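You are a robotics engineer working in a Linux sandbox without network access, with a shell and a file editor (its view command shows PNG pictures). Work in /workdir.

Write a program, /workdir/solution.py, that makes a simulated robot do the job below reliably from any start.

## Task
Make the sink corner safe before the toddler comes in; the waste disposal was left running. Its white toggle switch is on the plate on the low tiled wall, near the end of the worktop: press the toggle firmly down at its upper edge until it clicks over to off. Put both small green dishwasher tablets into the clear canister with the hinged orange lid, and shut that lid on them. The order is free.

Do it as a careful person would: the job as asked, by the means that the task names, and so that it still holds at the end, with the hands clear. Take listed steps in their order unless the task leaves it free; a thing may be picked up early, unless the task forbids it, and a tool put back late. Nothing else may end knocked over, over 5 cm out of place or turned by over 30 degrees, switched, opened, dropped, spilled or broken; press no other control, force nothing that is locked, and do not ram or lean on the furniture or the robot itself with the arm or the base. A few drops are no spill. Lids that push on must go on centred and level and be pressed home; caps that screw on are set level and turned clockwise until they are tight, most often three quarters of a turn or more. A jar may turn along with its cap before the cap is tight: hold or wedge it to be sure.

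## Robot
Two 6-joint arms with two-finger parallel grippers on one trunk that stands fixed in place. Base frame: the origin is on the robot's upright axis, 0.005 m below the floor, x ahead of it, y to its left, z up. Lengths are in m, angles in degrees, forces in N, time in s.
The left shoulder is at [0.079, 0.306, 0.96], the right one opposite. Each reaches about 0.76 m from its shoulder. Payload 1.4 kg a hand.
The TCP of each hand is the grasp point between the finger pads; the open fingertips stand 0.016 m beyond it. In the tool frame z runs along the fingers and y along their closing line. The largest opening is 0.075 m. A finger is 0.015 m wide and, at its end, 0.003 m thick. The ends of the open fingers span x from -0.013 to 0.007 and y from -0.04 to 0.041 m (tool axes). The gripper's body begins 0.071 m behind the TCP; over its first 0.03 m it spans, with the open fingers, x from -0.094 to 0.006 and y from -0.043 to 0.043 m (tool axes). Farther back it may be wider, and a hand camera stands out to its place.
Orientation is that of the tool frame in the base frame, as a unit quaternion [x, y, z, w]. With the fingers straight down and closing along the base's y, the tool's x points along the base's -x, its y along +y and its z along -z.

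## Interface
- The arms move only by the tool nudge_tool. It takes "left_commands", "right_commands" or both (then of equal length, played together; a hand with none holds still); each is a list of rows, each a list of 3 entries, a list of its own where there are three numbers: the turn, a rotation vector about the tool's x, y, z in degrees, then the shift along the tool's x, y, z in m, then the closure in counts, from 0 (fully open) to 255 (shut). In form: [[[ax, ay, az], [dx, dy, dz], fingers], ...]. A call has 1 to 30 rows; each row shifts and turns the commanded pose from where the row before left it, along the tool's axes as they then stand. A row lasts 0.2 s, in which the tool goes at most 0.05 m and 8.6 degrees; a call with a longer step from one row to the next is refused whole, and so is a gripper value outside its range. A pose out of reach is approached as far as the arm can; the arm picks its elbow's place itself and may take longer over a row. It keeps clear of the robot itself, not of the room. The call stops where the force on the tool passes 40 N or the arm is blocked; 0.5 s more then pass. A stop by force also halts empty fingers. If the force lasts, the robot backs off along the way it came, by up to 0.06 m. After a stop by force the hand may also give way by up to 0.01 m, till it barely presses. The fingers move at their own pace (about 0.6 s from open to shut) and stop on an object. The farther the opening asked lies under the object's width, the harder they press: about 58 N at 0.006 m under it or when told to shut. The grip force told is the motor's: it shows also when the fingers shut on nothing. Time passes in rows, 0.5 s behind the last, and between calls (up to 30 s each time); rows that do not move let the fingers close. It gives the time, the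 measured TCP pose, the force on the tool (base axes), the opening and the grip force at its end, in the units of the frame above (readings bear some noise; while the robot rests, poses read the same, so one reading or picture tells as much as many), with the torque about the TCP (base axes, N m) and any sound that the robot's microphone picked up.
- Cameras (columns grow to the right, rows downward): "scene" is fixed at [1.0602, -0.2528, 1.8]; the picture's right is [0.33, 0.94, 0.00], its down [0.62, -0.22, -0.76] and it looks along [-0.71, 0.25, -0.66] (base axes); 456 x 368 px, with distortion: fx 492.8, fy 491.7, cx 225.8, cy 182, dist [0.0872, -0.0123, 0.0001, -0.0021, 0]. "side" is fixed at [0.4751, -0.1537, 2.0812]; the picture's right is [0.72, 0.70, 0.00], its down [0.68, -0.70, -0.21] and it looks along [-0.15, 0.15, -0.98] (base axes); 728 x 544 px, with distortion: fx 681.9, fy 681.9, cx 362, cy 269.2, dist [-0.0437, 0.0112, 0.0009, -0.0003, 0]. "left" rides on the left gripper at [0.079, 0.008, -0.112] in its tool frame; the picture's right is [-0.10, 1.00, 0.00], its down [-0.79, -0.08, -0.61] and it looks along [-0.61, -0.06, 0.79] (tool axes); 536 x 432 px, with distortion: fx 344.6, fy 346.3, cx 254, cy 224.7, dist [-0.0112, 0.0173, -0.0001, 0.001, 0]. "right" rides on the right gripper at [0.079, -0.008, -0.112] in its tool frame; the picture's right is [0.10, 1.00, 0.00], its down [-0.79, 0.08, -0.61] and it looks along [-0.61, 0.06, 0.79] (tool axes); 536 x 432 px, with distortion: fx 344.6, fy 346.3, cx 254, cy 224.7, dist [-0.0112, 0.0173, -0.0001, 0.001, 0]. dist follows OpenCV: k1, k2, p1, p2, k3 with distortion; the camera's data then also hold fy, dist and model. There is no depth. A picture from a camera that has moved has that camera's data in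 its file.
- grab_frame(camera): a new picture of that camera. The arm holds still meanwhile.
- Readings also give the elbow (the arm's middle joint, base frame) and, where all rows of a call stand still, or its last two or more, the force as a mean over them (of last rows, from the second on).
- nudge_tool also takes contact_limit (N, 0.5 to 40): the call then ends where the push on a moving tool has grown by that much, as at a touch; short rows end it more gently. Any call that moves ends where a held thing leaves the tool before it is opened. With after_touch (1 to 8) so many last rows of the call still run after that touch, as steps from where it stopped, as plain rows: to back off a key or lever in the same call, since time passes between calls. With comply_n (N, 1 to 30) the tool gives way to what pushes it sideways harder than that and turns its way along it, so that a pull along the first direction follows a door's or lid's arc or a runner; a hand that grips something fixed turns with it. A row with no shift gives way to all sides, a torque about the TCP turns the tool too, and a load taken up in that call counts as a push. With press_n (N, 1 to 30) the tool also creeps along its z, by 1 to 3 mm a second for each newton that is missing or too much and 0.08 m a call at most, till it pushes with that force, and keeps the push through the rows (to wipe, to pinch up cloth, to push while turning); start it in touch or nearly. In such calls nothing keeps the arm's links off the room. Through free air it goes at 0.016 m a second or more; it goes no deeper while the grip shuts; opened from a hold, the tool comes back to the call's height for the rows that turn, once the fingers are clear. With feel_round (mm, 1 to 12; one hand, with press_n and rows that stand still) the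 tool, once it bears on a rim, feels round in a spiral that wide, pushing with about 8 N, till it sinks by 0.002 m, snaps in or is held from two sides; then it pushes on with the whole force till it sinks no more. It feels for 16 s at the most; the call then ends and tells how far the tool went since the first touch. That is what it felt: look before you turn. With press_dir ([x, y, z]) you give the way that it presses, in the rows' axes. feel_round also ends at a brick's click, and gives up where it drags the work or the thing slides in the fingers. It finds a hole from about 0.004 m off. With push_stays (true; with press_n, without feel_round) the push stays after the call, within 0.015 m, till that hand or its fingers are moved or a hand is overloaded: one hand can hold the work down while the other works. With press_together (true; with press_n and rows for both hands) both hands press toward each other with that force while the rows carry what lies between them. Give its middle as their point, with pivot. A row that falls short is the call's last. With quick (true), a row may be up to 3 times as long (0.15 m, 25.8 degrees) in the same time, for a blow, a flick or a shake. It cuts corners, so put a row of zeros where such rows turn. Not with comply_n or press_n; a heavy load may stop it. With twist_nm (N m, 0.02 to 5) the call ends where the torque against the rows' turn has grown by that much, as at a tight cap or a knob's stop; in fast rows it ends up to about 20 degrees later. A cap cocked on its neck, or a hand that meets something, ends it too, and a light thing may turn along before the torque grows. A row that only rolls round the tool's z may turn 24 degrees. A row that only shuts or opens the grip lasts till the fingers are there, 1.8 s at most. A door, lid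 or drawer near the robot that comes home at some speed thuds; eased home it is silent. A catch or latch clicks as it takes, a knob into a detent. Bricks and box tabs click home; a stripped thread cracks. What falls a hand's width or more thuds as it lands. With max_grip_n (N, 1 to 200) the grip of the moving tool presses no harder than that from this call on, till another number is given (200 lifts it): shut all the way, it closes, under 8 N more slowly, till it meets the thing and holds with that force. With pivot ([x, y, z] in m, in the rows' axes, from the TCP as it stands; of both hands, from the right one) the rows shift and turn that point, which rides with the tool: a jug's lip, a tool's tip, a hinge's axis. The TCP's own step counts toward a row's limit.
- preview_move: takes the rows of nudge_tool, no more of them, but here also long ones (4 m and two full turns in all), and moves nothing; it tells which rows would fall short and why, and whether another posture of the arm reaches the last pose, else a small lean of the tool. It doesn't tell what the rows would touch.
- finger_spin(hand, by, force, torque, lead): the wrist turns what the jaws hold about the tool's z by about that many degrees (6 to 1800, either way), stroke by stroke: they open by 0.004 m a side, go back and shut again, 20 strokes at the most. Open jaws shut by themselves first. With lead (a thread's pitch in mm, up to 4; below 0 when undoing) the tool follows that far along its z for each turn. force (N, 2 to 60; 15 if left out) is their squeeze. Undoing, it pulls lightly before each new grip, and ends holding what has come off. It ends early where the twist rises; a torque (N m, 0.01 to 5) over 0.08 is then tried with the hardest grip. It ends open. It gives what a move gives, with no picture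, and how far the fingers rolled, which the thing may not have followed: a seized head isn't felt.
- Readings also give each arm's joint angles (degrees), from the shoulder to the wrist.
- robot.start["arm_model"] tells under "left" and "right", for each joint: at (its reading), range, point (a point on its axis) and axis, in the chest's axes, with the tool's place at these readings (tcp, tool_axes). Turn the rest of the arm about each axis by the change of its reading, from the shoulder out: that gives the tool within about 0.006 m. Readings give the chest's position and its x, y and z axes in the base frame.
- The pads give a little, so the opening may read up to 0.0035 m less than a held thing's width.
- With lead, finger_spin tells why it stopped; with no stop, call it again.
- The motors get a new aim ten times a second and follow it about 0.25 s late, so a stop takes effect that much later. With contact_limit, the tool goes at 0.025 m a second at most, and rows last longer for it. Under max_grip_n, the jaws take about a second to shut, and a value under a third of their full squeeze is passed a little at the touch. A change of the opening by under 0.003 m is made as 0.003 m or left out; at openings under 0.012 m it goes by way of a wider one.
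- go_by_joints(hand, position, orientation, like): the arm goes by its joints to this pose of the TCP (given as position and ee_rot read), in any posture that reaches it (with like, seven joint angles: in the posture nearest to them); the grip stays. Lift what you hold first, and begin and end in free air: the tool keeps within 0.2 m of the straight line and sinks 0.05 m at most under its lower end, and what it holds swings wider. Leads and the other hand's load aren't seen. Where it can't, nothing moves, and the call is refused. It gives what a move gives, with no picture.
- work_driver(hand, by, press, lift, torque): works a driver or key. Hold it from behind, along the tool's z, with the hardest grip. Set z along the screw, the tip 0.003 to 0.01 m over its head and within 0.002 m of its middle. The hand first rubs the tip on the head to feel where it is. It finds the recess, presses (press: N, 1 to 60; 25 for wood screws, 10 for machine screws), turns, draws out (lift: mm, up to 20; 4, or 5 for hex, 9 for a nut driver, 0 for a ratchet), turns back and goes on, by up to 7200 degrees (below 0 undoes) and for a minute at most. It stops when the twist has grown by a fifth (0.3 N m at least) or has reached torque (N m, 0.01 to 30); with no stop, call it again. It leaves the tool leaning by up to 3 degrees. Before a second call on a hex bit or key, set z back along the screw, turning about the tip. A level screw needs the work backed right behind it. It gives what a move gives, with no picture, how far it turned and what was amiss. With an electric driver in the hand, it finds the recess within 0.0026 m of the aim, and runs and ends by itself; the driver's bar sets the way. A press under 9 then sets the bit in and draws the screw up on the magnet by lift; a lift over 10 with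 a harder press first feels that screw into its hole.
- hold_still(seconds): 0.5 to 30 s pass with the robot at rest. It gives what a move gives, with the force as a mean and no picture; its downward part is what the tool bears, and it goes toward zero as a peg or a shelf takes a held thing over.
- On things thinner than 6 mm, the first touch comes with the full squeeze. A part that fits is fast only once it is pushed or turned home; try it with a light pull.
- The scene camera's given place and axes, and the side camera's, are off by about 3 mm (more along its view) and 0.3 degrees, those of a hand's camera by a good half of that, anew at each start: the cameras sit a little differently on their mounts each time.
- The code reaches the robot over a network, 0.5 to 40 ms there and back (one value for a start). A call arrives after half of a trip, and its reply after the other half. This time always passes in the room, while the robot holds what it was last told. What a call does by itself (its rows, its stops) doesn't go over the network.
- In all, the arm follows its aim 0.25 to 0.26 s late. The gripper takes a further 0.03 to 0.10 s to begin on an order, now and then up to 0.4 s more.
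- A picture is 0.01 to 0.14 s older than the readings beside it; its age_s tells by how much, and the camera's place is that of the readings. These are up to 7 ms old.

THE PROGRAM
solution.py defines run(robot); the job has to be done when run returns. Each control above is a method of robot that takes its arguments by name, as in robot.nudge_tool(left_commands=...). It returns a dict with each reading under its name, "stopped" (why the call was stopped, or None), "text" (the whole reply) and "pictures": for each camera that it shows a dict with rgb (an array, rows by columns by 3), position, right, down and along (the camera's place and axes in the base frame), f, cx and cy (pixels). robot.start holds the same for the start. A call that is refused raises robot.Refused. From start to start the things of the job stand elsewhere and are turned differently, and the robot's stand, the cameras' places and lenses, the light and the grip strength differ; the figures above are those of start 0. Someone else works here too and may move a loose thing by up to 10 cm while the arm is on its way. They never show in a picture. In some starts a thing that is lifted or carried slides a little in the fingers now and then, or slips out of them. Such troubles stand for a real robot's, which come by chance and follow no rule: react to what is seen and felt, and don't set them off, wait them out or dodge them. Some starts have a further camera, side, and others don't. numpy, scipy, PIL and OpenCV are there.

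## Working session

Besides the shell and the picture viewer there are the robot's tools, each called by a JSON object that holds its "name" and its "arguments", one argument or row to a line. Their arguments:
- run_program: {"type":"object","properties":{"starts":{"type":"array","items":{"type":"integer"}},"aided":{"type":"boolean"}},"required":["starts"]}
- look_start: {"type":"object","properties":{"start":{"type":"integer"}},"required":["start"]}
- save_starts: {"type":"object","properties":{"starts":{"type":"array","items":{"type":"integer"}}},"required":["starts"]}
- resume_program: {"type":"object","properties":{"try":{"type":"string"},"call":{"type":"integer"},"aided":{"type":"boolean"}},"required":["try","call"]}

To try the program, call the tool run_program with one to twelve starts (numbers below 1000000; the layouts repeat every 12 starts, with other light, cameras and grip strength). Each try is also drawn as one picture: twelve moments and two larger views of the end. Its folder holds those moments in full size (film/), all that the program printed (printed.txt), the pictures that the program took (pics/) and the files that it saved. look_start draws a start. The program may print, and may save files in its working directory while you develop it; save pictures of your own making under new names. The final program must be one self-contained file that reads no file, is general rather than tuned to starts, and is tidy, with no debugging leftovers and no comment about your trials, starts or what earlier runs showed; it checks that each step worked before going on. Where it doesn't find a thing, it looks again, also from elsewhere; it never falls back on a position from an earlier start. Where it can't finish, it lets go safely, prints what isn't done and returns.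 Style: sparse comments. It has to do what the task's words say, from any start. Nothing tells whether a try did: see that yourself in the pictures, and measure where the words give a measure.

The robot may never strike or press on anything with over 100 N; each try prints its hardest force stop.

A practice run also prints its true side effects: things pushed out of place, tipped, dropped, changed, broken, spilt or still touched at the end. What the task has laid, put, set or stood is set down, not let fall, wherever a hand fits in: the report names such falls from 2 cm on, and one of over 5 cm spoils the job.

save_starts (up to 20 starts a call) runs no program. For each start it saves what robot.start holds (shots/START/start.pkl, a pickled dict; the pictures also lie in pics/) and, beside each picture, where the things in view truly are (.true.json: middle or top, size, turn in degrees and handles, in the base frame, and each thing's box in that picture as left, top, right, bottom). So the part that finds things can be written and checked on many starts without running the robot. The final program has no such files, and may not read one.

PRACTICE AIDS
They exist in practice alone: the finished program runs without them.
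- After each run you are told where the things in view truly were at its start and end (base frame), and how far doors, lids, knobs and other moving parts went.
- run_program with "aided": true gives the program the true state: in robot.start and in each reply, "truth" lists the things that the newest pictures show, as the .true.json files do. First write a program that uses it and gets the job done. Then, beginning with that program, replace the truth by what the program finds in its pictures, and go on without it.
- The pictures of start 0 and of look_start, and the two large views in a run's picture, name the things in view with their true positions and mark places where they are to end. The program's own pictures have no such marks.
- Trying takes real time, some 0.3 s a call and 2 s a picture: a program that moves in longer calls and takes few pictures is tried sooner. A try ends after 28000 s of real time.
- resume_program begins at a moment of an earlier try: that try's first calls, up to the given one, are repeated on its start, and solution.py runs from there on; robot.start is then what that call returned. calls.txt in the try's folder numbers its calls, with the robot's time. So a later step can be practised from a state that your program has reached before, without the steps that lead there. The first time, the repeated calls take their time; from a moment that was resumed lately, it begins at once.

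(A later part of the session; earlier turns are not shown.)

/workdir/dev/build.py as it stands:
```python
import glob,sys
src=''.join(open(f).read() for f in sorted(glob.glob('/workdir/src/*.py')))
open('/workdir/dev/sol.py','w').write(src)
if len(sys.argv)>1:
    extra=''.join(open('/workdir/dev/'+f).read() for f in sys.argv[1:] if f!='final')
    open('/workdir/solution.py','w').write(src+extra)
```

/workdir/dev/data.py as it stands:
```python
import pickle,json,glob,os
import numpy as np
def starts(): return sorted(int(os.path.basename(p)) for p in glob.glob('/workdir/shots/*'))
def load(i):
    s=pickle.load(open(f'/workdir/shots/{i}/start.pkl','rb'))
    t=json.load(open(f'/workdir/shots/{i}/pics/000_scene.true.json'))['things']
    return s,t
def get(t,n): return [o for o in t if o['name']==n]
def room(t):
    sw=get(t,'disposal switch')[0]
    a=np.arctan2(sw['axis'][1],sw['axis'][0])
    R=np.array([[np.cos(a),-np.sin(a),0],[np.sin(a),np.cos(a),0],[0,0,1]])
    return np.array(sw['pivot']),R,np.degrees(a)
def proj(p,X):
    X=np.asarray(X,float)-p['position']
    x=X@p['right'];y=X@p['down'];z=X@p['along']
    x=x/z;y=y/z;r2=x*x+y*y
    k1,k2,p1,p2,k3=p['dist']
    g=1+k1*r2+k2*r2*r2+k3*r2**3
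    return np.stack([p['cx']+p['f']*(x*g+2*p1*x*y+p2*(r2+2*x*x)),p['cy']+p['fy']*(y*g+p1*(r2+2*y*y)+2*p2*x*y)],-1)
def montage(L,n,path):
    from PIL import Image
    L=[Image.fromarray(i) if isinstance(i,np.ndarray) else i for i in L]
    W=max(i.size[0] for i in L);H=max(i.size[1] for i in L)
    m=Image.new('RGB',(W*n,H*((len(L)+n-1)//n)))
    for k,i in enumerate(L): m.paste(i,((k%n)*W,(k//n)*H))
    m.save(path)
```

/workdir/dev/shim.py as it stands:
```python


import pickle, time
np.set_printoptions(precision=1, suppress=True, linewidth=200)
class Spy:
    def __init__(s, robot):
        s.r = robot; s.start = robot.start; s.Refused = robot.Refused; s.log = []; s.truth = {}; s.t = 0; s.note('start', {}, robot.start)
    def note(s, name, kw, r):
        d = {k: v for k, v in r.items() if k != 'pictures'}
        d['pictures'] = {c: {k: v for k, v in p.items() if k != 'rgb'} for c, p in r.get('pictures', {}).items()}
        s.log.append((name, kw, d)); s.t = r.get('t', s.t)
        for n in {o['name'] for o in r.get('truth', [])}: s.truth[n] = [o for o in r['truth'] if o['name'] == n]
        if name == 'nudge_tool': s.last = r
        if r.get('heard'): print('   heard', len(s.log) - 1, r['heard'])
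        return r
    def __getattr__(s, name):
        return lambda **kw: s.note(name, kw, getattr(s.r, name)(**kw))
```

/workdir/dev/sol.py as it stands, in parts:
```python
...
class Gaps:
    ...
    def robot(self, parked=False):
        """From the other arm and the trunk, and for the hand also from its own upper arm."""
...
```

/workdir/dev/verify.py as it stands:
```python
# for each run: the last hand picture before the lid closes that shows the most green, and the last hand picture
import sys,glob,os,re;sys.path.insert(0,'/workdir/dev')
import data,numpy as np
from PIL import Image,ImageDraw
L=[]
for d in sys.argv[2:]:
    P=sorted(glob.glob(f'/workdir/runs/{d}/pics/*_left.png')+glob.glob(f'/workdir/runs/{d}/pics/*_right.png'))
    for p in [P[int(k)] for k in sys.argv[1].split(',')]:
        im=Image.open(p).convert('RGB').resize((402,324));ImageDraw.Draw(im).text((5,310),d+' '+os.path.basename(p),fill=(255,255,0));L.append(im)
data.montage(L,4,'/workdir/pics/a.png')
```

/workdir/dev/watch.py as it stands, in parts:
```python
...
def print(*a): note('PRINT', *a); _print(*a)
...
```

```bash
cd /workdir; for d in runs/028_*; do echo "$d: $(cat $d/printed.txt | tr '\n' '|')"; done; cd dev; python3 verify.py -4,-1 028_start313345 028_start353344 028_start366677 028_start380010 028_start420009 028_start446675; cd ..; ls runs/028_start446675; ls runs/028_start446675/pics | grep -E 'left|right' | grep png | tr '\n' ' '; head -c 1200 runs/028_start446675/calls.txt
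```

```text
runs/028_start300012: 
runs/028_start313345: 
runs/028_start326678: 
runs/028_start340011: 
runs/028_start353344: 
runs/028_start366677: 
runs/028_start380010: 
runs/028_start393343: 
runs/028_start406676: 
runs/028_start420009: 
runs/028_start433342: 
runs/028_start446675: store_tablets: something holds the left hand back|
calls.txt
film
film.png
pics
printed.txt
solution.py
000_left.png 000_right.png 022_left.png 037_left.png 053_right.png 057_right.png 070_right.png 080_right.png 095_right.png 098_right.png 120_left.png 123_left.png 131_left.png 148_left.png 163_left.png 175_left.png 181_left.png 192_left.png 198_left.png 203_left.png 211_left.png 233_left.png 247_left.png 266_left.png 274_left.png 285_left.png 1 28.0 s nudge_tool
2 30.1 s nudge_tool
3 32.2 s nudge_tool
4 33.2 s nudge_tool
5 35.6 s nudge_tool
6 38.0 s nudge_tool
7 40.3 s nudge_tool
8 41.2 s nudge_tool
9 41.2 s grab_frame
10 41.3 s grab_frame
11 44.5 s nudge_tool
12 44.5 s grab_frame
13 47.0 s nudge_tool
14 47.1 s grab_frame
15 49.6 s nudge_tool
16 49.7 s grab_frame
17 52.2 s nudge_tool
18 53.2 s nudge_tool
19 53.2 s grab_frame
20 54.3 s grab_frame
21 56.9 s nudge_tool
22 56.9 s grab_frame
23 59.5 s nudge_tool
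24 59.5 s grab_frame
25 62.1 s nudge_tool
26 62.1 s grab_frame
27 64.7 s nudge_tool
28 67.2 s nudge_tool
29 69.7 s nudge_tool
30 69.8 s grab_frame
31 72.3 s nudge_tool
32 73.3 s nudge_tool
33 73.3 s grab_frame
34 74.1 s grab_frame
35 76.5 s nudge_tool
36 76.5 s grab_frame
37 78.9 s nudge_tool
38 81.2 s nudge_tool
39 83.5 s nudge_tool
40 85.9 s nudge_tool
41 86.8 s nudge_tool
42 89.1 s nudge_tool
43 91.6 s nudge_tool
44 91.6 s grab_frame
45 94.0 s nudge_tool
46 94.9 s nudge_tool
47 94.9 s grab_frame
48 95.8 s grab_frame
49 97.3 s nudge_tool
50 98.3 s nudge_tool
51 98.3 s grab_frame
52 106.1 s grab_frame
53 108.5 s nudge_tool
54 110.8 s nudge_tool
55 113.2 s nudge_tool
56 113.2 s grab_frame
57 115.5 s nudge_tool
58 115
```

View /workdir/pics/a.png

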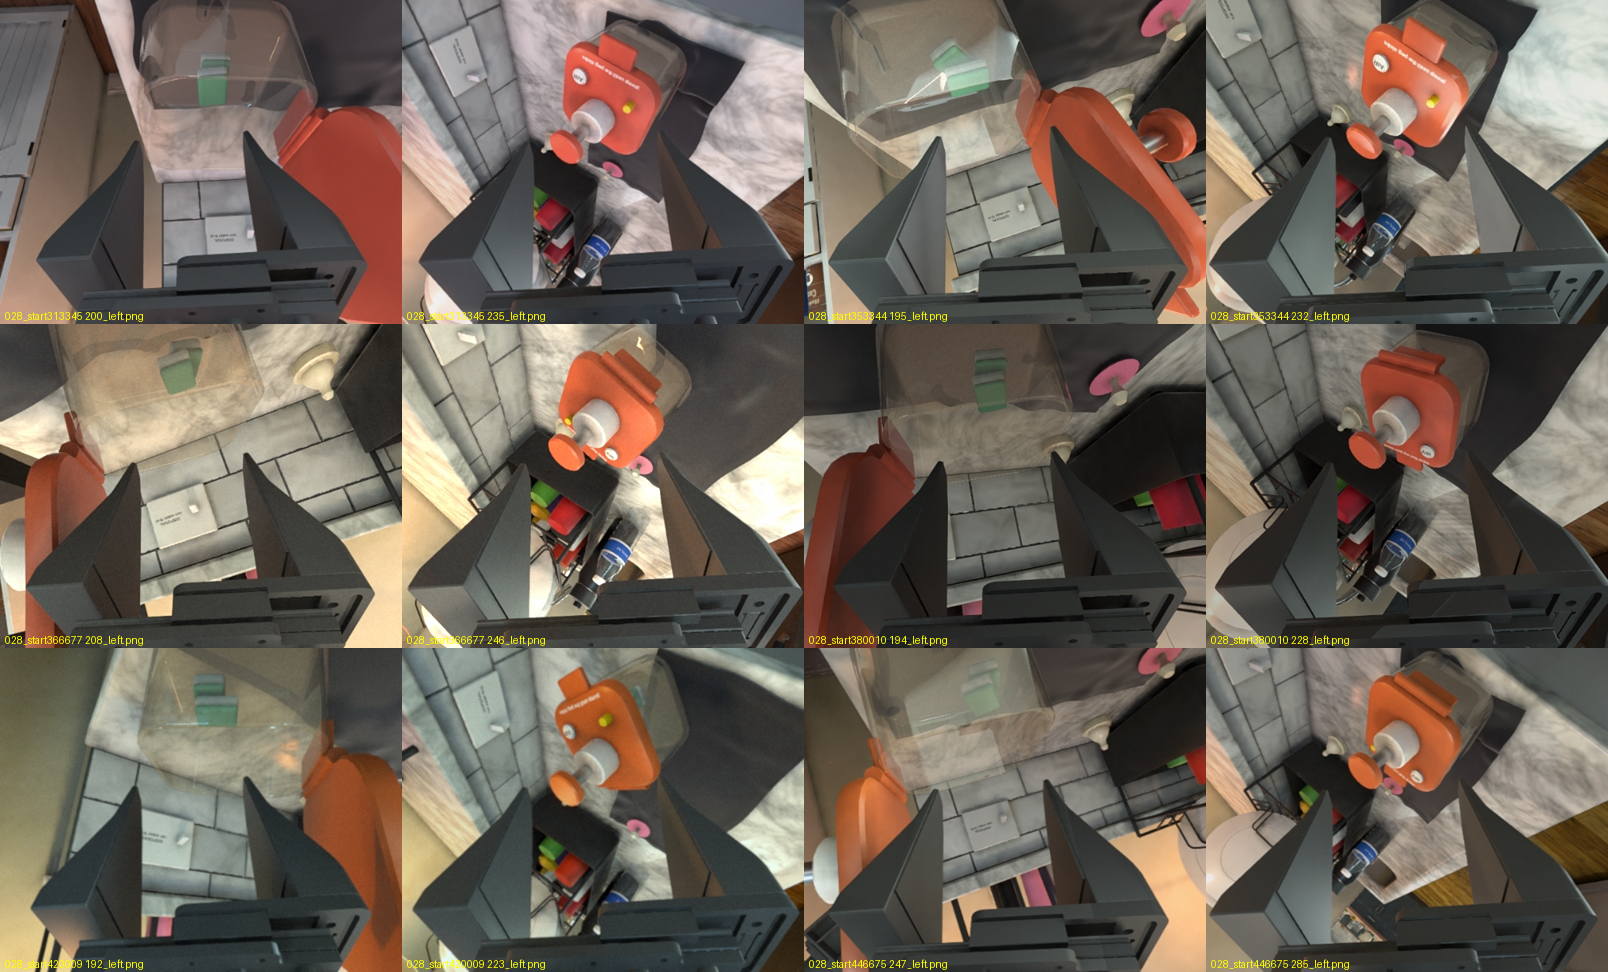

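View /workdir/runs/028_start446675/film.png

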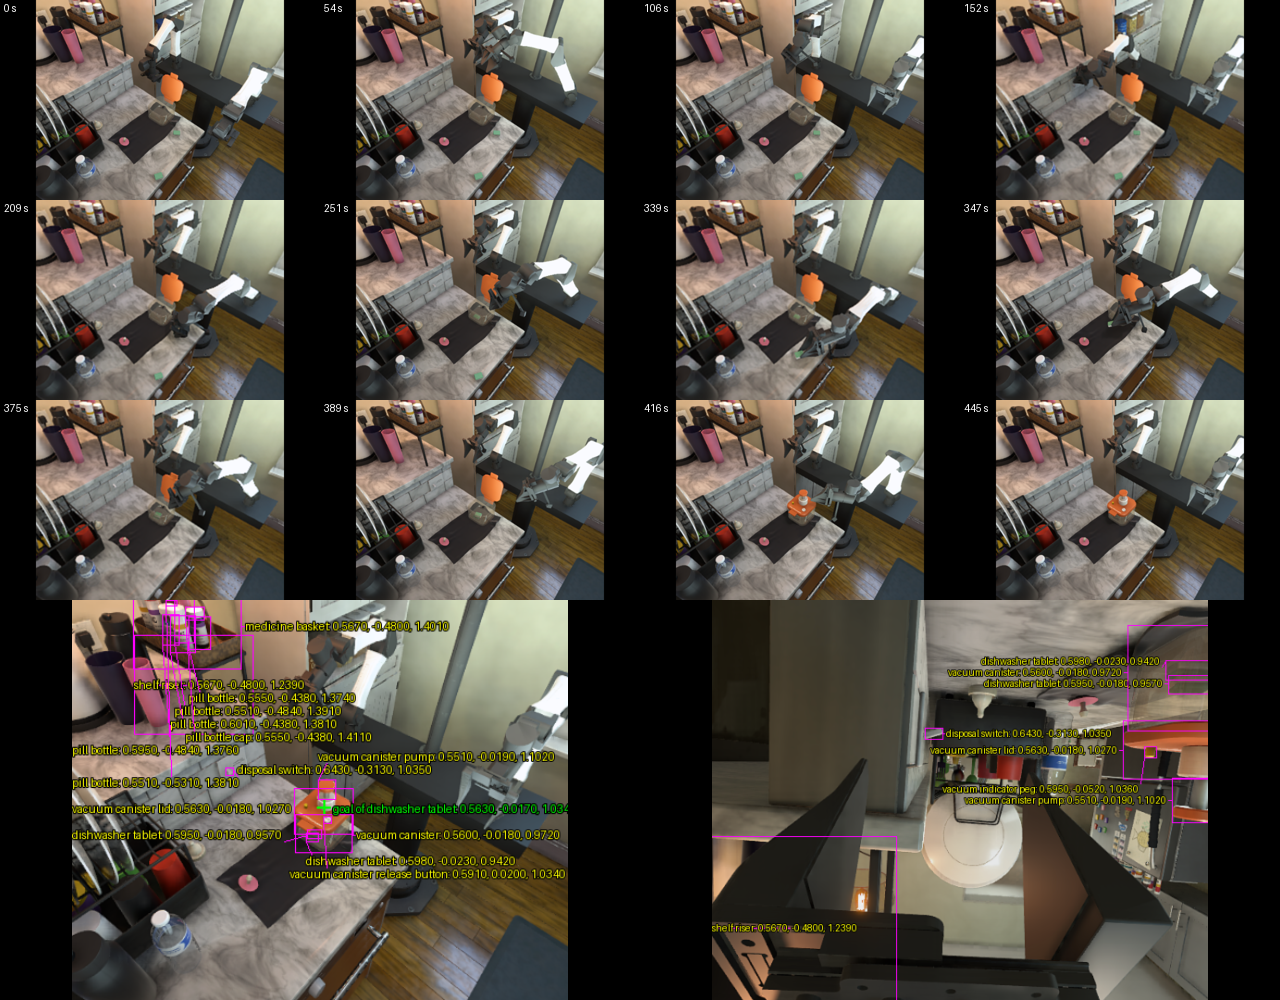

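```bash
cd /workdir/dev; python3 verify.py -11,-10,-9,-8,-7,-6 028_start446675; cmp /workdir/solution.py /workdir/runs/028_start446675/solution.py && echo same
```

```text
same
```

View /workdir/pics/a.png

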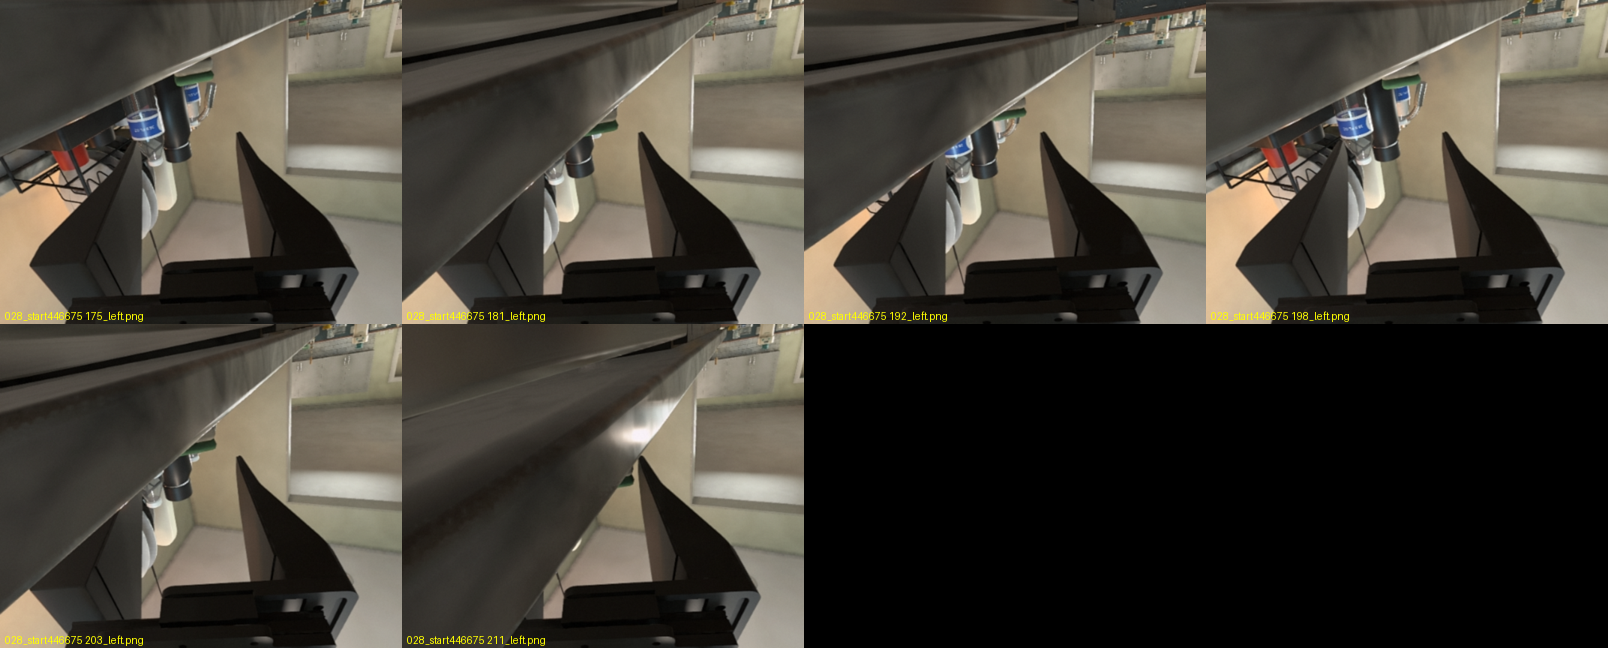

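```bash
cd /workdir; cp solution.py dev/final_027.py; cd dev; python3 build.py shim.py watch.py; cat rd.py | head -30
```

```text
import pickle,sys
L=pickle.load(open(f'/workdir/runs/{sys.argv[1]}/log.pkl','rb'))
for k in range(int(sys.argv[2]),int(sys.argv[3])+1):
    n,kw,r=L[k]
    if n!='nudge_tool': continue
    h=[x for x in kw if x.endswith('commands')][0].split('_')[0]
    print(k,r['t'],h,len(kw[h+'_commands']),r[h+'_position'],r[h+'_joint angles'],r[h+'_wrist_force'],r[h+'_width'],(r['stopped'] or '')[:int(sys.argv[4]) if len(sys.argv)>4 else 30],{a:b for a,b in r.items() if a not in L[0][2] and 'mean' not in a and 'allow' not in a})
```

{"name": "run_program", "arguments": {
  "starts": [446675],
  "aided": true
}}

```text
start 446675: the program ran to its end; ended at 381 s after 227 calls; force stops 0; side effects: none; picture: runs/029_start446675/film.png
truly, at the start (base frame, m): disposal switch middle [0.643, -0.313, 1.043], turned to 40.0 degrees (shut 0.0, open 40.0); dishwasher tablet middle [0.827, 0.197, 0.931], turned 150.0 degrees; vacuum canister middle [0.559, -0.018, 0.972], turned 93.0 degrees; dishwasher tablet middle [0.6, 0.121, 0.931], turned 125.0 degrees; vacuum canister lid middle [0.471, -0.023, 1.081], turned to 100.0 degrees (shut 0.0, open 100.0); vacuum canister pump middle [0.399, -0.027, 1.055], slid to -0.0 (shut 0.0, open 0.03); drying mat middle [0.675, -0.015, 0.927], its own corners [[0.863, -0.118, 0.929], [0.862, 0.075, 0.928], [0.499, 0.073, 0.927], [0.503, -0.111, 0.928]], 94% lying open; cocoa tin middle [0.024, -0.593, 1.034], turned -153.0 degrees
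truly, at the end (base frame, m): disposal switch middle [0.643, -0.313, 1.035], turned to -0.0 degrees (shut 0.0, open 40.0); dishwasher tablet middle [0.597, -0.026, 0.957], turned 100.0 degrees; vacuum canister middle [0.56, -0.018, 0.972], turned 93.0 degrees; dishwasher tablet middle [0.59, -0.014, 0.942], turned 101.0 degrees; vacuum canister lid middle [0.563, -0.018, 1.027], turned to -0.0 degrees (shut 0.0, open 100.0); vacuum canister pump middle [0.55, -0.019, 1.102], slid to -0.0 (shut 0.0, open 0.03); vacuum indicator peg middle [0.595, -0.052, 1.036], slid to -0.0 (shut 0.0, open 0.01); shelf riser middle [0.567, -0.48, 1.239], turned 90.0 degrees; vacuum canister release button middle [0.59, 0.02, 1.034], slid to -0.0 (shut 0.0, open 0.004); pill bottle middle [0.555, -0.438, 1.374], turned 105.0 degrees; medicine basket middle [0.567, -0.48, 1.401], turned 90.0 degrees; pill bottle middle [0.551, -0.484, 1.391], turned 89.0 degrees; pill bottle middle [0.601, -0.438, 1.381], turned 111.0 degrees; pill bottle cap middle [0.555, -0.438, 1.411], turned 105.0 degrees; pill bottle middle [0.595, -0.484, 1.376], turned 115.0 degrees; pill bottle middle [0.551, -0.531, 1.381], turned 86.0 degrees
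truly, parts that move: disposal switch turns from 0 (shut) to 40 (open) degrees: 40 at the start, -0 to 40 on the way, -0 at the end; vacuum canister lid turns from 0 (shut) to 100 (open) degrees: 100 at the start, -0 to 100 on the way, -0 at the end; vacuum canister pump slides from 0 (shut) to 30 (open) mm: -0 at the start, -0 to -0 on the way, -0 at the end; vacuum indicator peg slides from 0 (shut) to 10 (open) mm: -0 at the start, -0 to -0 on the way, -0 at the end; dishwasher program dial turns from 0 (shut) to 240 (open) degrees: 0 at the start, 0 to 0 on the way, 0 at the end; vacuum canister release button slides from 0 (shut) to 4 (open) mm: -0 at the start, -0 to -0 on the way, -0 at the end
   heard 77 click
   heard 202 thud
```

```bash
cd /workdir; sed -n 162,212p runs/028_start446675/calls.txt | tr '\n' ';'; echo; grep -n -A14 'plan Grasp' runs/029_start446675/notes.txt | tail -22 | cut -c1-170; cat > solution.py <<'E'
def run(robot):
    s = robot.start
    print({k: s[k] for k in ("t", "left_position", "left_joint angles", "left_wrist_force", "left_ft_torque")})
E
```

```text
162 273.5 s nudge_tool;163 274.4 s nudge_tool;164 275.4 s nudge_tool;165 276.3 s nudge_tool;166 277.2 s nudge_tool;167 277.2 s grab_frame;168 282.4 s nudge_tool;169 283.3 s nudge_tool;170 284.2 s nudge_tool;171 285.2 s nudge_tool;172 286.1 s nudge_tool;173 290.9 s nudge_tool;174 295.6 s nudge_tool;175 295.6 s grab_frame;176 295.6 s grab_frame;177 295.7 s grab_frame;178 301.1 s nudge_tool;179 302.1 s nudge_tool;180 303.0 s nudge_tool;181 303.0 s grab_frame;182 303.1 s grab_frame;183 303.1 s grab_frame;184 308.4 s nudge_tool;185 309.3 s nudge_tool;186 310.2 s nudge_tool;187 311.2 s nudge_tool;188 311.2 s grab_frame;189 316.4 s nudge_tool;190 317.3 s nudge_tool;191 318.2 s nudge_tool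;192 319.1 s nudge_tool;193 320.3 s nudge_tool;194 322.6 s nudge_tool;195 322.6 s grab_frame;196 324.6 s nudge_tool;197 326.9 s nudge_tool;198 327.8 s nudge_tool;199 332.8 s nudge_tool;200 339.4 s nudge_tool;201 339.4 s grab_frame;202 342.0 s nudge_tool;203 342.0 s grab_frame;204 344.6 s nudge_tool;205 344.6 s grab_frame;206 347.2 s nudge_tool;207 347.2 s grab_frame;208 349.8 s nudge_tool;209 349.8 s grab_frame;210 352.4 s nudge_tool;211 352.4 s grab_frame;212 355.0 s nudge_tool;
52-108   194   see tablet ok sup 26 sh 0.55 sur 0 [26.] at [-47, 441, -109] in tool [3, 1, 17]
53-109   197   grip left 0 25.3 true tablet in tool [3, -1, 14]
54-111   200 plan Deposit left 1.5 [2.365, 0.392, 0.742, -0.009, -0.028, 0.018, -0.355, 0.695] [0.3 0.9 0.4 0.  0.  0.3 0.4 0.4 0.2 0.  0.3]
55-123   212   see room ok sup 80 sh 0.65 sur 1 [80.]
56-123   212   see canister ok sup 79 sh 0.50 sur 2 [22. 45. 12.] at [-84, 306, -20] yaw 94 lid 99.9 err [4, 4, 3] truelid 100.0
--
78:135   231 plan Grasp left 2.5 [-3.052, 1.425, 0.082, -0.006, 1.091] [1.  0.4 0.  0.  0.  0.1 0.2 0.3 0.5 0.6 0.2 0.  0.6 0.3 0.2]
79:135   231 plan Grasp right 99.0
80-142   246   grip left 56 56.3 
81-143   246   settled [-1, 0, 1] trim [ 0.1  0.7 -0.6  0.   0.1 -0.1]
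82-146   246   see room NO sup 0 sh 0.00 sur 0 [0.]
83-146   246   see canister ok sup 83 sh 0.53 sur 0 [35. 48.  0.] at [-83, 306, -20] yaw 94 lid 100.0 err [5, 4, 4] truelid 100.0
84-149   253   settled [0, 1, 2] trim [-0.2  1.  -0.5  0.8 -0.1 -0.2]
85-154   262   settled [1, 1, 4] trim 0.0
86-157   267   grip left 0 25.8 true tablet in tool [3, -14, 17]
87-159   273 plan Deposit left 2.0 [2.327, 0.422, 0.751, -0.01, -0.027, 0.022, -0.327, 0.746] [0.  0.8 0.3 0.  0.4 0.6 0.5 0.5 0.4 0.  0.3]
88-159   273 plan Deposit right 2.3 [2.422, -0.425, -0.886, 0.008, -0.029, 0.027, -0.386, -0.736] [0.3 0.6 0.7 0.  0.3 0.4 0.6 0.6 0.5 0.  0.3]
89-171   290   see room ok sup 88 sh 0.64 sur 1 [88.]
90-171   290   see canister ok sup 86 sh 0.52 sur 1 [23. 48. 15.] at [-83, 306, -20] yaw 94 lid 99.9 err [5, 4, 4] truelid 100.0
91-171   290 observed True loose [] stored [[-55, 309, -97]]
92-171   290   grip left 0 25.8 true tablet in tool [-2, -1, 16]
93-173   293   settled [0, 1, -1] trim [-0.3 -1.1  0.2 -0.   0.1  0.6]
```

{"name": "resume_program", "arguments": {
  "try": "028_start446675",
  "call": 166
}}

```text
start 446675: the program ran to its end; ended at 277 s after 0 calls; force stops 0; side effects: none; picture: runs/030_start446675/film.png
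truly, at the start (base frame, m): disposal switch middle [0.643, -0.313, 1.043], turned to 40.0 degrees (shut 0.0, open 40.0); dishwasher tablet middle [0.827, 0.197, 0.931], turned 150.0 degrees; vacuum canister middle [0.559, -0.018, 0.972], turned 93.0 degrees; dishwasher tablet middle [0.6, 0.121, 0.931], turned 125.0 degrees; vacuum canister lid middle [0.471, -0.023, 1.081], turned to 100.0 degrees (shut 0.0, open 100.0); vacuum canister pump middle [0.399, -0.027, 1.055], slid to -0.0 (shut 0.0, open 0.03); drying mat middle [0.675, -0.015, 0.927], its own corners [[0.863, -0.118, 0.929], [0.862, 0.075, 0.928], [0.499, 0.073, 0.927], [0.503, -0.111, 0.928]], 94% lying open; cocoa tin middle [0.024, -0.593, 1.034], turned -153.0 degrees
truly, at the end (base frame, m): disposal switch middle [0.643, -0.313, 1.035], turned to -0.0 degrees (shut 0.0, open 40.0); dishwasher tablet middle [0.827, 0.197, 0.931], turned 150.0 degrees; vacuum canister middle [0.559, -0.018, 0.972], turned 93.0 degrees; dishwasher tablet middle [0.597, -0.023, 0.942], turned 99.0 degrees; vacuum canister lid middle [0.471, -0.023, 1.081], turned to 100.0 degrees (shut 0.0, open 100.0); dishwasher program dial middle [0.852, 0.22, 0.806], turned to 0.0 degrees (shut 0.0, open 240.0); pacifier middle [0.816, -0.043, 0.947], turned 94.0 degrees; drying mat middle [0.675, -0.015, 0.927], its own corners [[0.863, -0.118, 0.929], [0.862, 0.075, 0.928], [0.499, 0.073, 0.927], [0.503, -0.111, 0.928]], 94% lying open; vacuum canister pump middle [0.399, -0.027, 1.055], slid to -0.0 (shut 0.0, open 0.03); water bottle middle [1.02, -0.006, 1.025], turned 150.0 degrees; shelf riser middle [0.567, -0.48, 1.239], turned 90.0 degrees; pill bottle middle [0.555, -0.438, 1.374], turned 105.0 degrees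; plastic cup middle [0.944, -0.136, 1.02], turned 90.0 degrees; medicine basket middle [0.567, -0.48, 1.401], turned 90.0 degrees; pill bottle middle [0.551, -0.484, 1.391], turned 89.0 degrees; pill bottle middle [0.601, -0.438, 1.381], turned 111.0 degrees
truly, parts that move: disposal switch turns from 0 (shut) to 40 (open) degrees: 40 at the start, -0 to 40 on the way, -0 at the end; vacuum canister lid turns from 0 (shut) to 100 (open) degrees: 100 at the start, 100 to 100 on the way, 100 at the end; vacuum canister pump slides from 0 (shut) to 30 (open) mm: -0 at the start, -0 to -0 on the way, -0 at the end; dishwasher program dial turns from 0 (shut) to 240 (open) degrees: 0 at the start, 0 to 0 on the way, 0 at the end
{'t': 277.2, 'left_position': [0.7936, 0.2086, 0.9631], 'left_joint angles': [3.0, 66.3, 0.0, 45.6, -15.9, 69.0, -9.0], 'left_wrist_force': [-7.8, 1.7, -0.3], 'left_ft_torque': [0.05, -0.09, 0.01]}
```

{"name": "resume_program", "arguments": {
  "try": "028_start446675",
  "call": 171
}}

```text
start 446675: the program ran to its end; ended at 285 s after 0 calls; force stops 0; side effects: none; picture: runs/031_start446675/film.png
truly, at the start (base frame, m): disposal switch middle [0.643, -0.313, 1.043], turned to 40.0 degrees (shut 0.0, open 40.0); dishwasher tablet middle [0.827, 0.197, 0.931], turned 150.0 degrees; vacuum canister middle [0.559, -0.018, 0.972], turned 93.0 degrees; dishwasher tablet middle [0.6, 0.121, 0.931], turned 125.0 degrees; vacuum canister lid middle [0.471, -0.023, 1.081], turned to 100.0 degrees (shut 0.0, open 100.0); vacuum canister pump middle [0.399, -0.027, 1.055], slid to -0.0 (shut 0.0, open 0.03); drying mat middle [0.675, -0.015, 0.927], its own corners [[0.863, -0.118, 0.929], [0.862,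 0.075, 0.928], [0.499, 0.073, 0.927], [0.503, -0.111, 0.928]], 94% lying open; cocoa tin middle [0.024, -0.593, 1.034], turned -153.0 degrees
truly, at the end (base frame, m): disposal switch middle [0.643, -0.313, 1.035], turned to -0.0 degrees (shut 0.0, open 40.0); dishwasher tablet middle [0.827, 0.197, 0.931], turned 150.0 degrees; vacuum canister middle [0.559, -0.018, 0.972], turned 93.0 degrees; dishwasher tablet middle [0.597, -0.023, 0.942], turned 99.0 degrees; vacuum canister lid middle [0.471, -0.023, 1.081], turned to 100.0 degrees (shut 0.0, open 100.0); dishwasher program dial middle [0.852, 0.22, 0.806], turned to 0.0 degrees (shut 0.0, open 240.0); pacifier middle [0.816, -0.043, 0.947], turned 94.0 degrees; drying mat middle [0.675, -0.015, 0.927], its own corners [[0.863, -0.118, 0.929], [0.862, 0.075, 0.928], [0.499, 0.073, 0.927], [0.503, -0.111, 0.928]], 94% lying open; vacuum canister pump middle [0.399, -0.027, 1.055], slid to -0.0 (shut 0.0, open 0.03); water bottle middle [1.02, -0.006, 1.025], turned 150.0 degrees; shelf riser middle [0.567, -0.48, 1.239], turned 90.0 degrees; plastic cup middle [0.944, -0.136, 1.02], turned 90.0 degrees; pill bottle middle [0.555, -0.438, 1.374], turned 105.0 degrees; medicine basket middle [0.567, -0.48, 1.401], turned 90.0 degrees; drink flask middle [1.13, -0.021, 1.046], turned 90.0 degrees; pill bottle middle [0.551, -0.484, 1.391], turned 89.0 degrees
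truly, parts that move: disposal switch turns from 0 (shut) to 40 (open) degrees: 40 at the start, -0 to 40 on the way, -0 at the end; vacuum canister lid turns from 0 (shut) to 100 (open) degrees: 100 at the start, 100 to 100 on the way, 100 at the end; vacuum canister pump slides from 0 (shut) to 30 (open) mm: -0 at the start, -0 to -0 on the way, -0 at the end; dishwasher program dial turns from 0 (shut) to 240 (open) degrees: 0 at the start, 0 to 0 on the way, 0 at the end
{'t': 285.2, 'left_position': [0.8136, 0.1981, 0.9532], 'left_joint angles': [3.8, 82.4, 0.0, 15.3, -1.5, 69.8, -8.4], 'left_wrist_force': [-1.4, 1.1, 1.4], 'left_ft_torque': [0.0, -0.07, 0.05]}
```

{"name": "resume_program", "arguments": {
  "try": "028_start446675",
  "call": 172
}}

```text
start 446675: the program ran to its end; ended at 286 s after 0 calls; force stops 0; side effects: none; picture: runs/032_start446675/film.png
truly, at the start (base frame, m): disposal switch middle [0.643, -0.313, 1.043], turned to 40.0 degrees (shut 0.0, open 40.0); dishwasher tablet middle [0.827, 0.197, 0.931], turned 150.0 degrees; vacuum canister middle [0.559, -0.018, 0.972], turned 93.0 degrees; dishwasher tablet middle [0.6, 0.121, 0.931], turned 125.0 degrees; vacuum canister lid middle [0.471, -0.023, 1.081], turned to 100.0 degrees (shut 0.0, open 100.0); vacuum canister pump middle [0.399, -0.027, 1.055], slid to -0.0 (shut 0.0, open 0.03); drying mat middle [0.675, -0.015, 0.927], its own corners [[0.863, -0.118, 0.929], [0.862, 0.075, 0.928], [0.499, 0.073, 0.927], [0.503, -0.111, 0.928]], 94% lying open; cocoa tin middle [0.024, -0.593, 1.034], turned -153.0 degrees
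truly, at the end (base frame, m): disposal switch middle [0.643, -0.313, 1.035], turned to -0.0 degrees (shut 0.0, open 40.0); dishwasher tablet middle [0.827, 0.197, 0.931], turned 150.0 degrees; vacuum canister middle [0.559, -0.018, 0.972], turned 93.0 degrees; dishwasher tablet middle [0.597, -0.023, 0.942], turned 99.0 degrees; vacuum canister lid middle [0.471, -0.023, 1.081], turned to 100.0 degrees (shut 0.0, open 100.0); dishwasher program dial middle [0.852, 0.22, 0.806], turned to 0.0 degrees (shut 0.0, open 240.0); pacifier middle [0.816, -0.043, 0.947], turned 94.0 degrees; drying mat middle [0.675, -0.015, 0.927], its own corners [[0.863, -0.118, 0.929], [0.862, 0.075, 0.928], [0.499, 0.073, 0.927], [0.503, -0.111, 0.928]], 94% lying open; vacuum canister pump middle [0.399, -0.027, 1.055], slid to -0.0 (shut 0.0, open 0.03); water bottle middle [1.02, -0.006, 1.025], turned 150.0 degrees; shelf riser middle [0.567, -0.48, 1.239], turned 90.0 degrees; plastic cup middle [0.944, -0.136, 1.02], turned 90.0 degrees; pill bottle middle [0.555, -0.438, 1.374], turned 105.0 degrees; medicine basket middle [0.567, -0.48, 1.401], turned 90.0 degrees; drink flask middle [1.13, -0.021, 1.046], turned 90.0 degrees; pill bottle middle [0.551, -0.484, 1.391], turned 89.0 degrees
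truly, parts that move: disposal switch turns from 0 (shut) to 40 (open) degrees: 40 at the start, -0 to 40 on the way, -0 at the end; vacuum canister lid turns from 0 (shut) to 100 (open) degrees: 100 at the start, 100 to 100 on the way, 100 at the end; vacuum canister pump slides from 0 (shut) to 30 (open) mm: -0 at the start, -0 to -0 on the way, -0 at the end; dishwasher program dial turns from 0 (shut) to 240 (open) degrees: 0 at the start, 0 to 0 on the way, 0 at the end
{'t': 286.1, 'left_position': [0.8118, 0.1985, 0.9278], 'left_joint angles': [3.8, 85.4, 0.0, 12.6, 1.0, 69.9, -8.5], 'left_wrist_force': [-1.2, 0.9, -2.1], 'left_ft_torque': [-0.01, 0.13, 0.04]}
```

```bash
cd /workdir/dev && python3 build.py final && cmp ../solution.py final_027.py && cmp ../solution.py ../runs/028_start446675/solution.py && echo "final file restored" && tail -5 ../solution.py
```

```text
final file restored
    for done, complaint in ((job.disposal_off, "the waste disposal is not switched off"),
                            (job.tablets_in, "the tablets are not both in the canister"),
                            (job.lid_shut, "the lid is not shut")):
        if not done:
            print("Not done:", complaint)
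```

{"name": "run_program", "arguments": {
  "starts": [654323,917237]
}}

```text
start 654323: the program ran to its end; ended at 343 s after 212 calls; force stops 0; side effects: none; picture: runs/033_start654323/film.png
truly, at the start (base frame, m): disposal switch middle [0.815, -0.121, 1.032], turned to 40.0 degrees (shut 0.0, open 40.0); dishwasher tablet middle [0.585, 0.37, 0.92], turned -165.0 degrees; vacuum canister middle [0.54, 0.03, 0.961], turned 135.0 degrees; dishwasher tablet middle [0.478, 0.155, 0.92], turned 170.0 degrees; vacuum canister lid middle [0.478, -0.033, 1.07], turned to 100.0 degrees (shut 0.0, open 100.0); vacuum canister pump middle [0.428, -0.084, 1.043], slid to -0.0 (shut 0.0, open 0.03); vacuum indicator peg middle [0.493, -0.069, 1.097], slid to -0.0 (shut 0.0, open 0.01); vacuum canister release button middle [0.444, -0.017, 1.098], slid to -0.0 (shut 0.0, open 0.004); drying mat middle [0.628, 0.116, 0.916], its own corners [[0.838, 0.169, 0.917], [0.702, 0.313, 0.917], [0.441, 0.058, 0.916], [0.562, -0.076, 0.918]], 96% lying open
truly, at the end (base frame, m): disposal switch middle [0.815, -0.121, 1.023], turned to -0.0 degrees (shut 0.0, open 40.0); vacuum canister middle [0.541, 0.031, 0.961], turned 135.0 degrees; vacuum canister lid middle [0.543, 0.033, 1.016], turned to -0.0 degrees (shut 0.0, open 100.0); vacuum canister release button middle [0.538, 0.079, 1.023], slid to -0.0 (shut 0.0, open 0.004); vacuum canister pump middle [0.534, 0.024, 1.091], slid to -0.0 (shut 0.0, open 0.03); vacuum indicator peg middle [0.589, 0.029, 1.025], slid to -0.0 (shut 0.0, open 0.01); drying mat middle [0.628, 0.116, 0.916], its own corners [[0.838, 0.169, 0.917], [0.702, 0.313, 0.917], [0.44, 0.057, 0.916], [0.562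, -0.076, 0.918]], 96% lying open; pacifier middle [0.76, 0.195, 0.937], turned 143.0 degrees
truly, parts that move: disposal switch turns from 0 (shut) to 40 (open) degrees: 40 at the start, -0 to 40 on the way, -0 at the end; vacuum canister lid turns from 0 (shut) to 100 (open) degrees: 100 at the start, -0 to 100 on the way, -0 at the end; vacuum canister pump slides from 0 (shut) to 30 (open) mm: -0 at the start, -0 to -0 on the way, -0 at the end; vacuum indicator peg slides from 0 (shut) to 10 (open) mm: -0 at the start, -0 to -0 on the way, -0 at the end; vacuum canister release button slides from 0 (shut) to 4 (open) mm: -0 at the start, -0 to -0 on the way, -0 at the end; dishwasher program dial turns from 0 (shut) to 240 (open) degrees: 0 at the start, 0 to 0 on the way, 0 at the end; dishwasher power button slides from 0 (shut) to 2 (open) mm: -0 at the start, -0 to -0 on the way, -0 at the end

start 917237: the program ran to its end; ended at 380 s after 231 calls; force stops 0; side effects: none; picture: runs/033_start917237/film.png
truly, at the start (base frame, m): disposal switch middle [0.495, -0.265, 1.039], turned to 40.0 degrees (shut 0.0, open 40.0); dishwasher tablet middle [0.598, 0.235, 0.927], turned 33.0 degrees; vacuum canister middle [0.495, -0.053, 0.968], turned 84.0 degrees; dishwasher tablet middle [0.515, 0.193, 0.927], turned 12.0 degrees; vacuum canister lid middle [0.407, -0.05, 1.077], turned to 100.0 degrees (shut 0.0, open 100.0); dishwasher start button middle [0.359, 0.247, 0.796], slid to -0.0 (shut 0.0, open 0.002); vacuum canister release button middle [0.399, -0.014, 1.107], slid to -0.0 (shut 0.0, open 0.004); shelf riser middle [0.441, -0.44, 1.235], turned 97.0 degrees; vacuum canister pump middle [0.336, -0.042,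 1.051], slid to -0.0 (shut 0.0, open 0.03); drying mat middle [0.503, 0.034, 0.923], its own corners [[0.694, -0.056, 0.925], [0.686, 0.137, 0.925], [0.308, 0.114, 0.923], [0.346, -0.084, 0.923]], 96% lying open; medicine basket middle [0.441, -0.44, 1.397], turned 97.0 degrees; pill bottle middle [0.424, -0.4, 1.37], turned 112.0 degrees; pill bottle middle [0.432, -0.493, 1.377], turned 94.0 degrees; travel tumbler middle [0.583, -0.443, 1.23], turned 97.0 degrees; pill bottle middle [0.426, -0.447, 1.387], turned 97.0 degrees; drink flask middle [0.552, -0.603, 1.253], turned 97.0 degrees
truly, at the end (base frame, m): disposal switch middle [0.495, -0.265, 1.031], turned to -0.0 degrees (shut 0.0, open 40.0); dishwasher tablet middle [0.52, -0.062, 0.952], turned -80.0 degrees; vacuum canister middle [0.495, -0.053, 0.967], turned 85.0 degrees; dishwasher tablet middle [0.525, -0.06, 0.937], turned -100.0 degrees; vacuum canister lid middle [0.498, -0.057, 1.022], turned to -0.0 degrees (shut 0.0, open 100.0); vacuum canister pump middle [0.485, -0.06, 1.097], slid to -0.0 (shut 0.0, open 0.03); vacuum indicator peg middle [0.524, -0.096, 1.029], slid to -0.0 (shut 0.0, open 0.01); vacuum canister release button middle [0.531, -0.024, 1.031], slid to -0.0 (shut 0.0, open 0.004); pill bottle middle [0.424, -0.4, 1.37], turned 112.0 degrees; shelf riser middle [0.441, -0.44, 1.235], turned 97.0 degrees; pill bottle middle [0.47, -0.394, 1.377], turned 118.0 degrees; drying mat middle [0.503, 0.034, 0.923], its own corners [[0.694, -0.056, 0.925], [0.686, 0.137, 0.925], [0.308, 0.114, 0.923], [0.346, -0.084, 0.923]], 96% lying open; pill bottle cap middle [0.424, -0.4, 1.407], turned 112.0 degrees; medicine basket middle [0.441, -0.44, 1.397], turned 97.0 degrees;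 pill bottle cap middle [0.47, -0.394, 1.422], turned 118.0 degrees; pill bottle middle [0.426, -0.447, 1.387], turned 97.0 degrees
truly, parts that move: disposal switch turns from 0 (shut) to 40 (open) degrees: 40 at the start, -0 to 40 on the way, -0 at the end; vacuum canister lid turns from 0 (shut) to 100 (open) degrees: 100 at the start, -0 to 100 on the way, -0 at the end; dishwasher start button slides from 0 (shut) to 2 (open) mm: -0 at the start, -0 to -0 on the way, -0 at the end; vacuum canister release button slides from 0 (shut) to 4 (open) mm: -0 at the start, -0 to -0 on the way, -0 at the end; vacuum canister pump slides from 0 (shut) to 30 (open) mm: -0 at the start, -0 to -0 on the way, -0 at the end; dishwasher program dial turns from 0 (shut) to 240 (open) degrees: 0 at the start, 0 to 0 on the way, 0 at the end; vacuum indicator peg slides from 0 (shut) to 10 (open) mm: -0 at the start, -0 to -0 on the way, -0 at the end
```

```bash
cd /workdir; cat runs/033_*/printed.txt; cd dev; python3 verify.py -4,-1 033_start654323 033_start917237
```

```text
(no output)
```

View /workdir/pics/a.png

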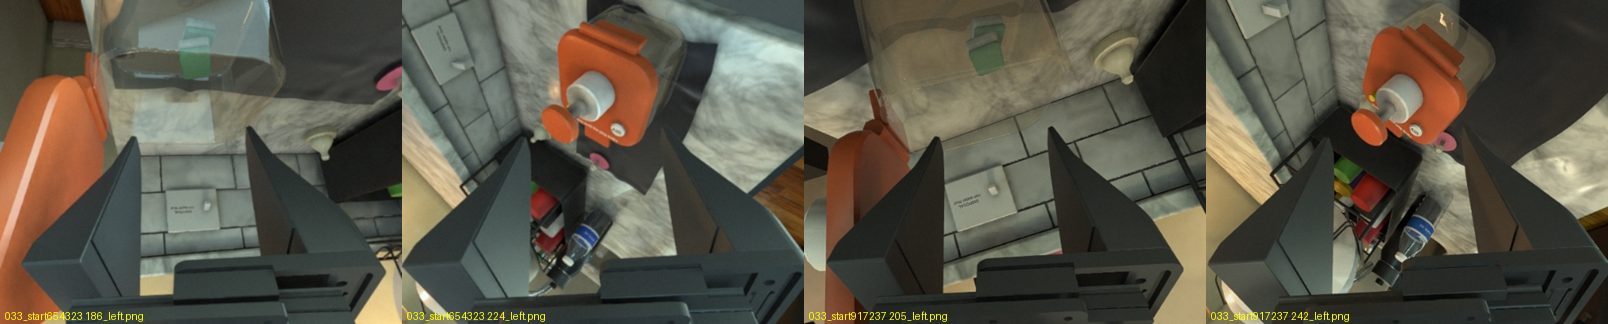

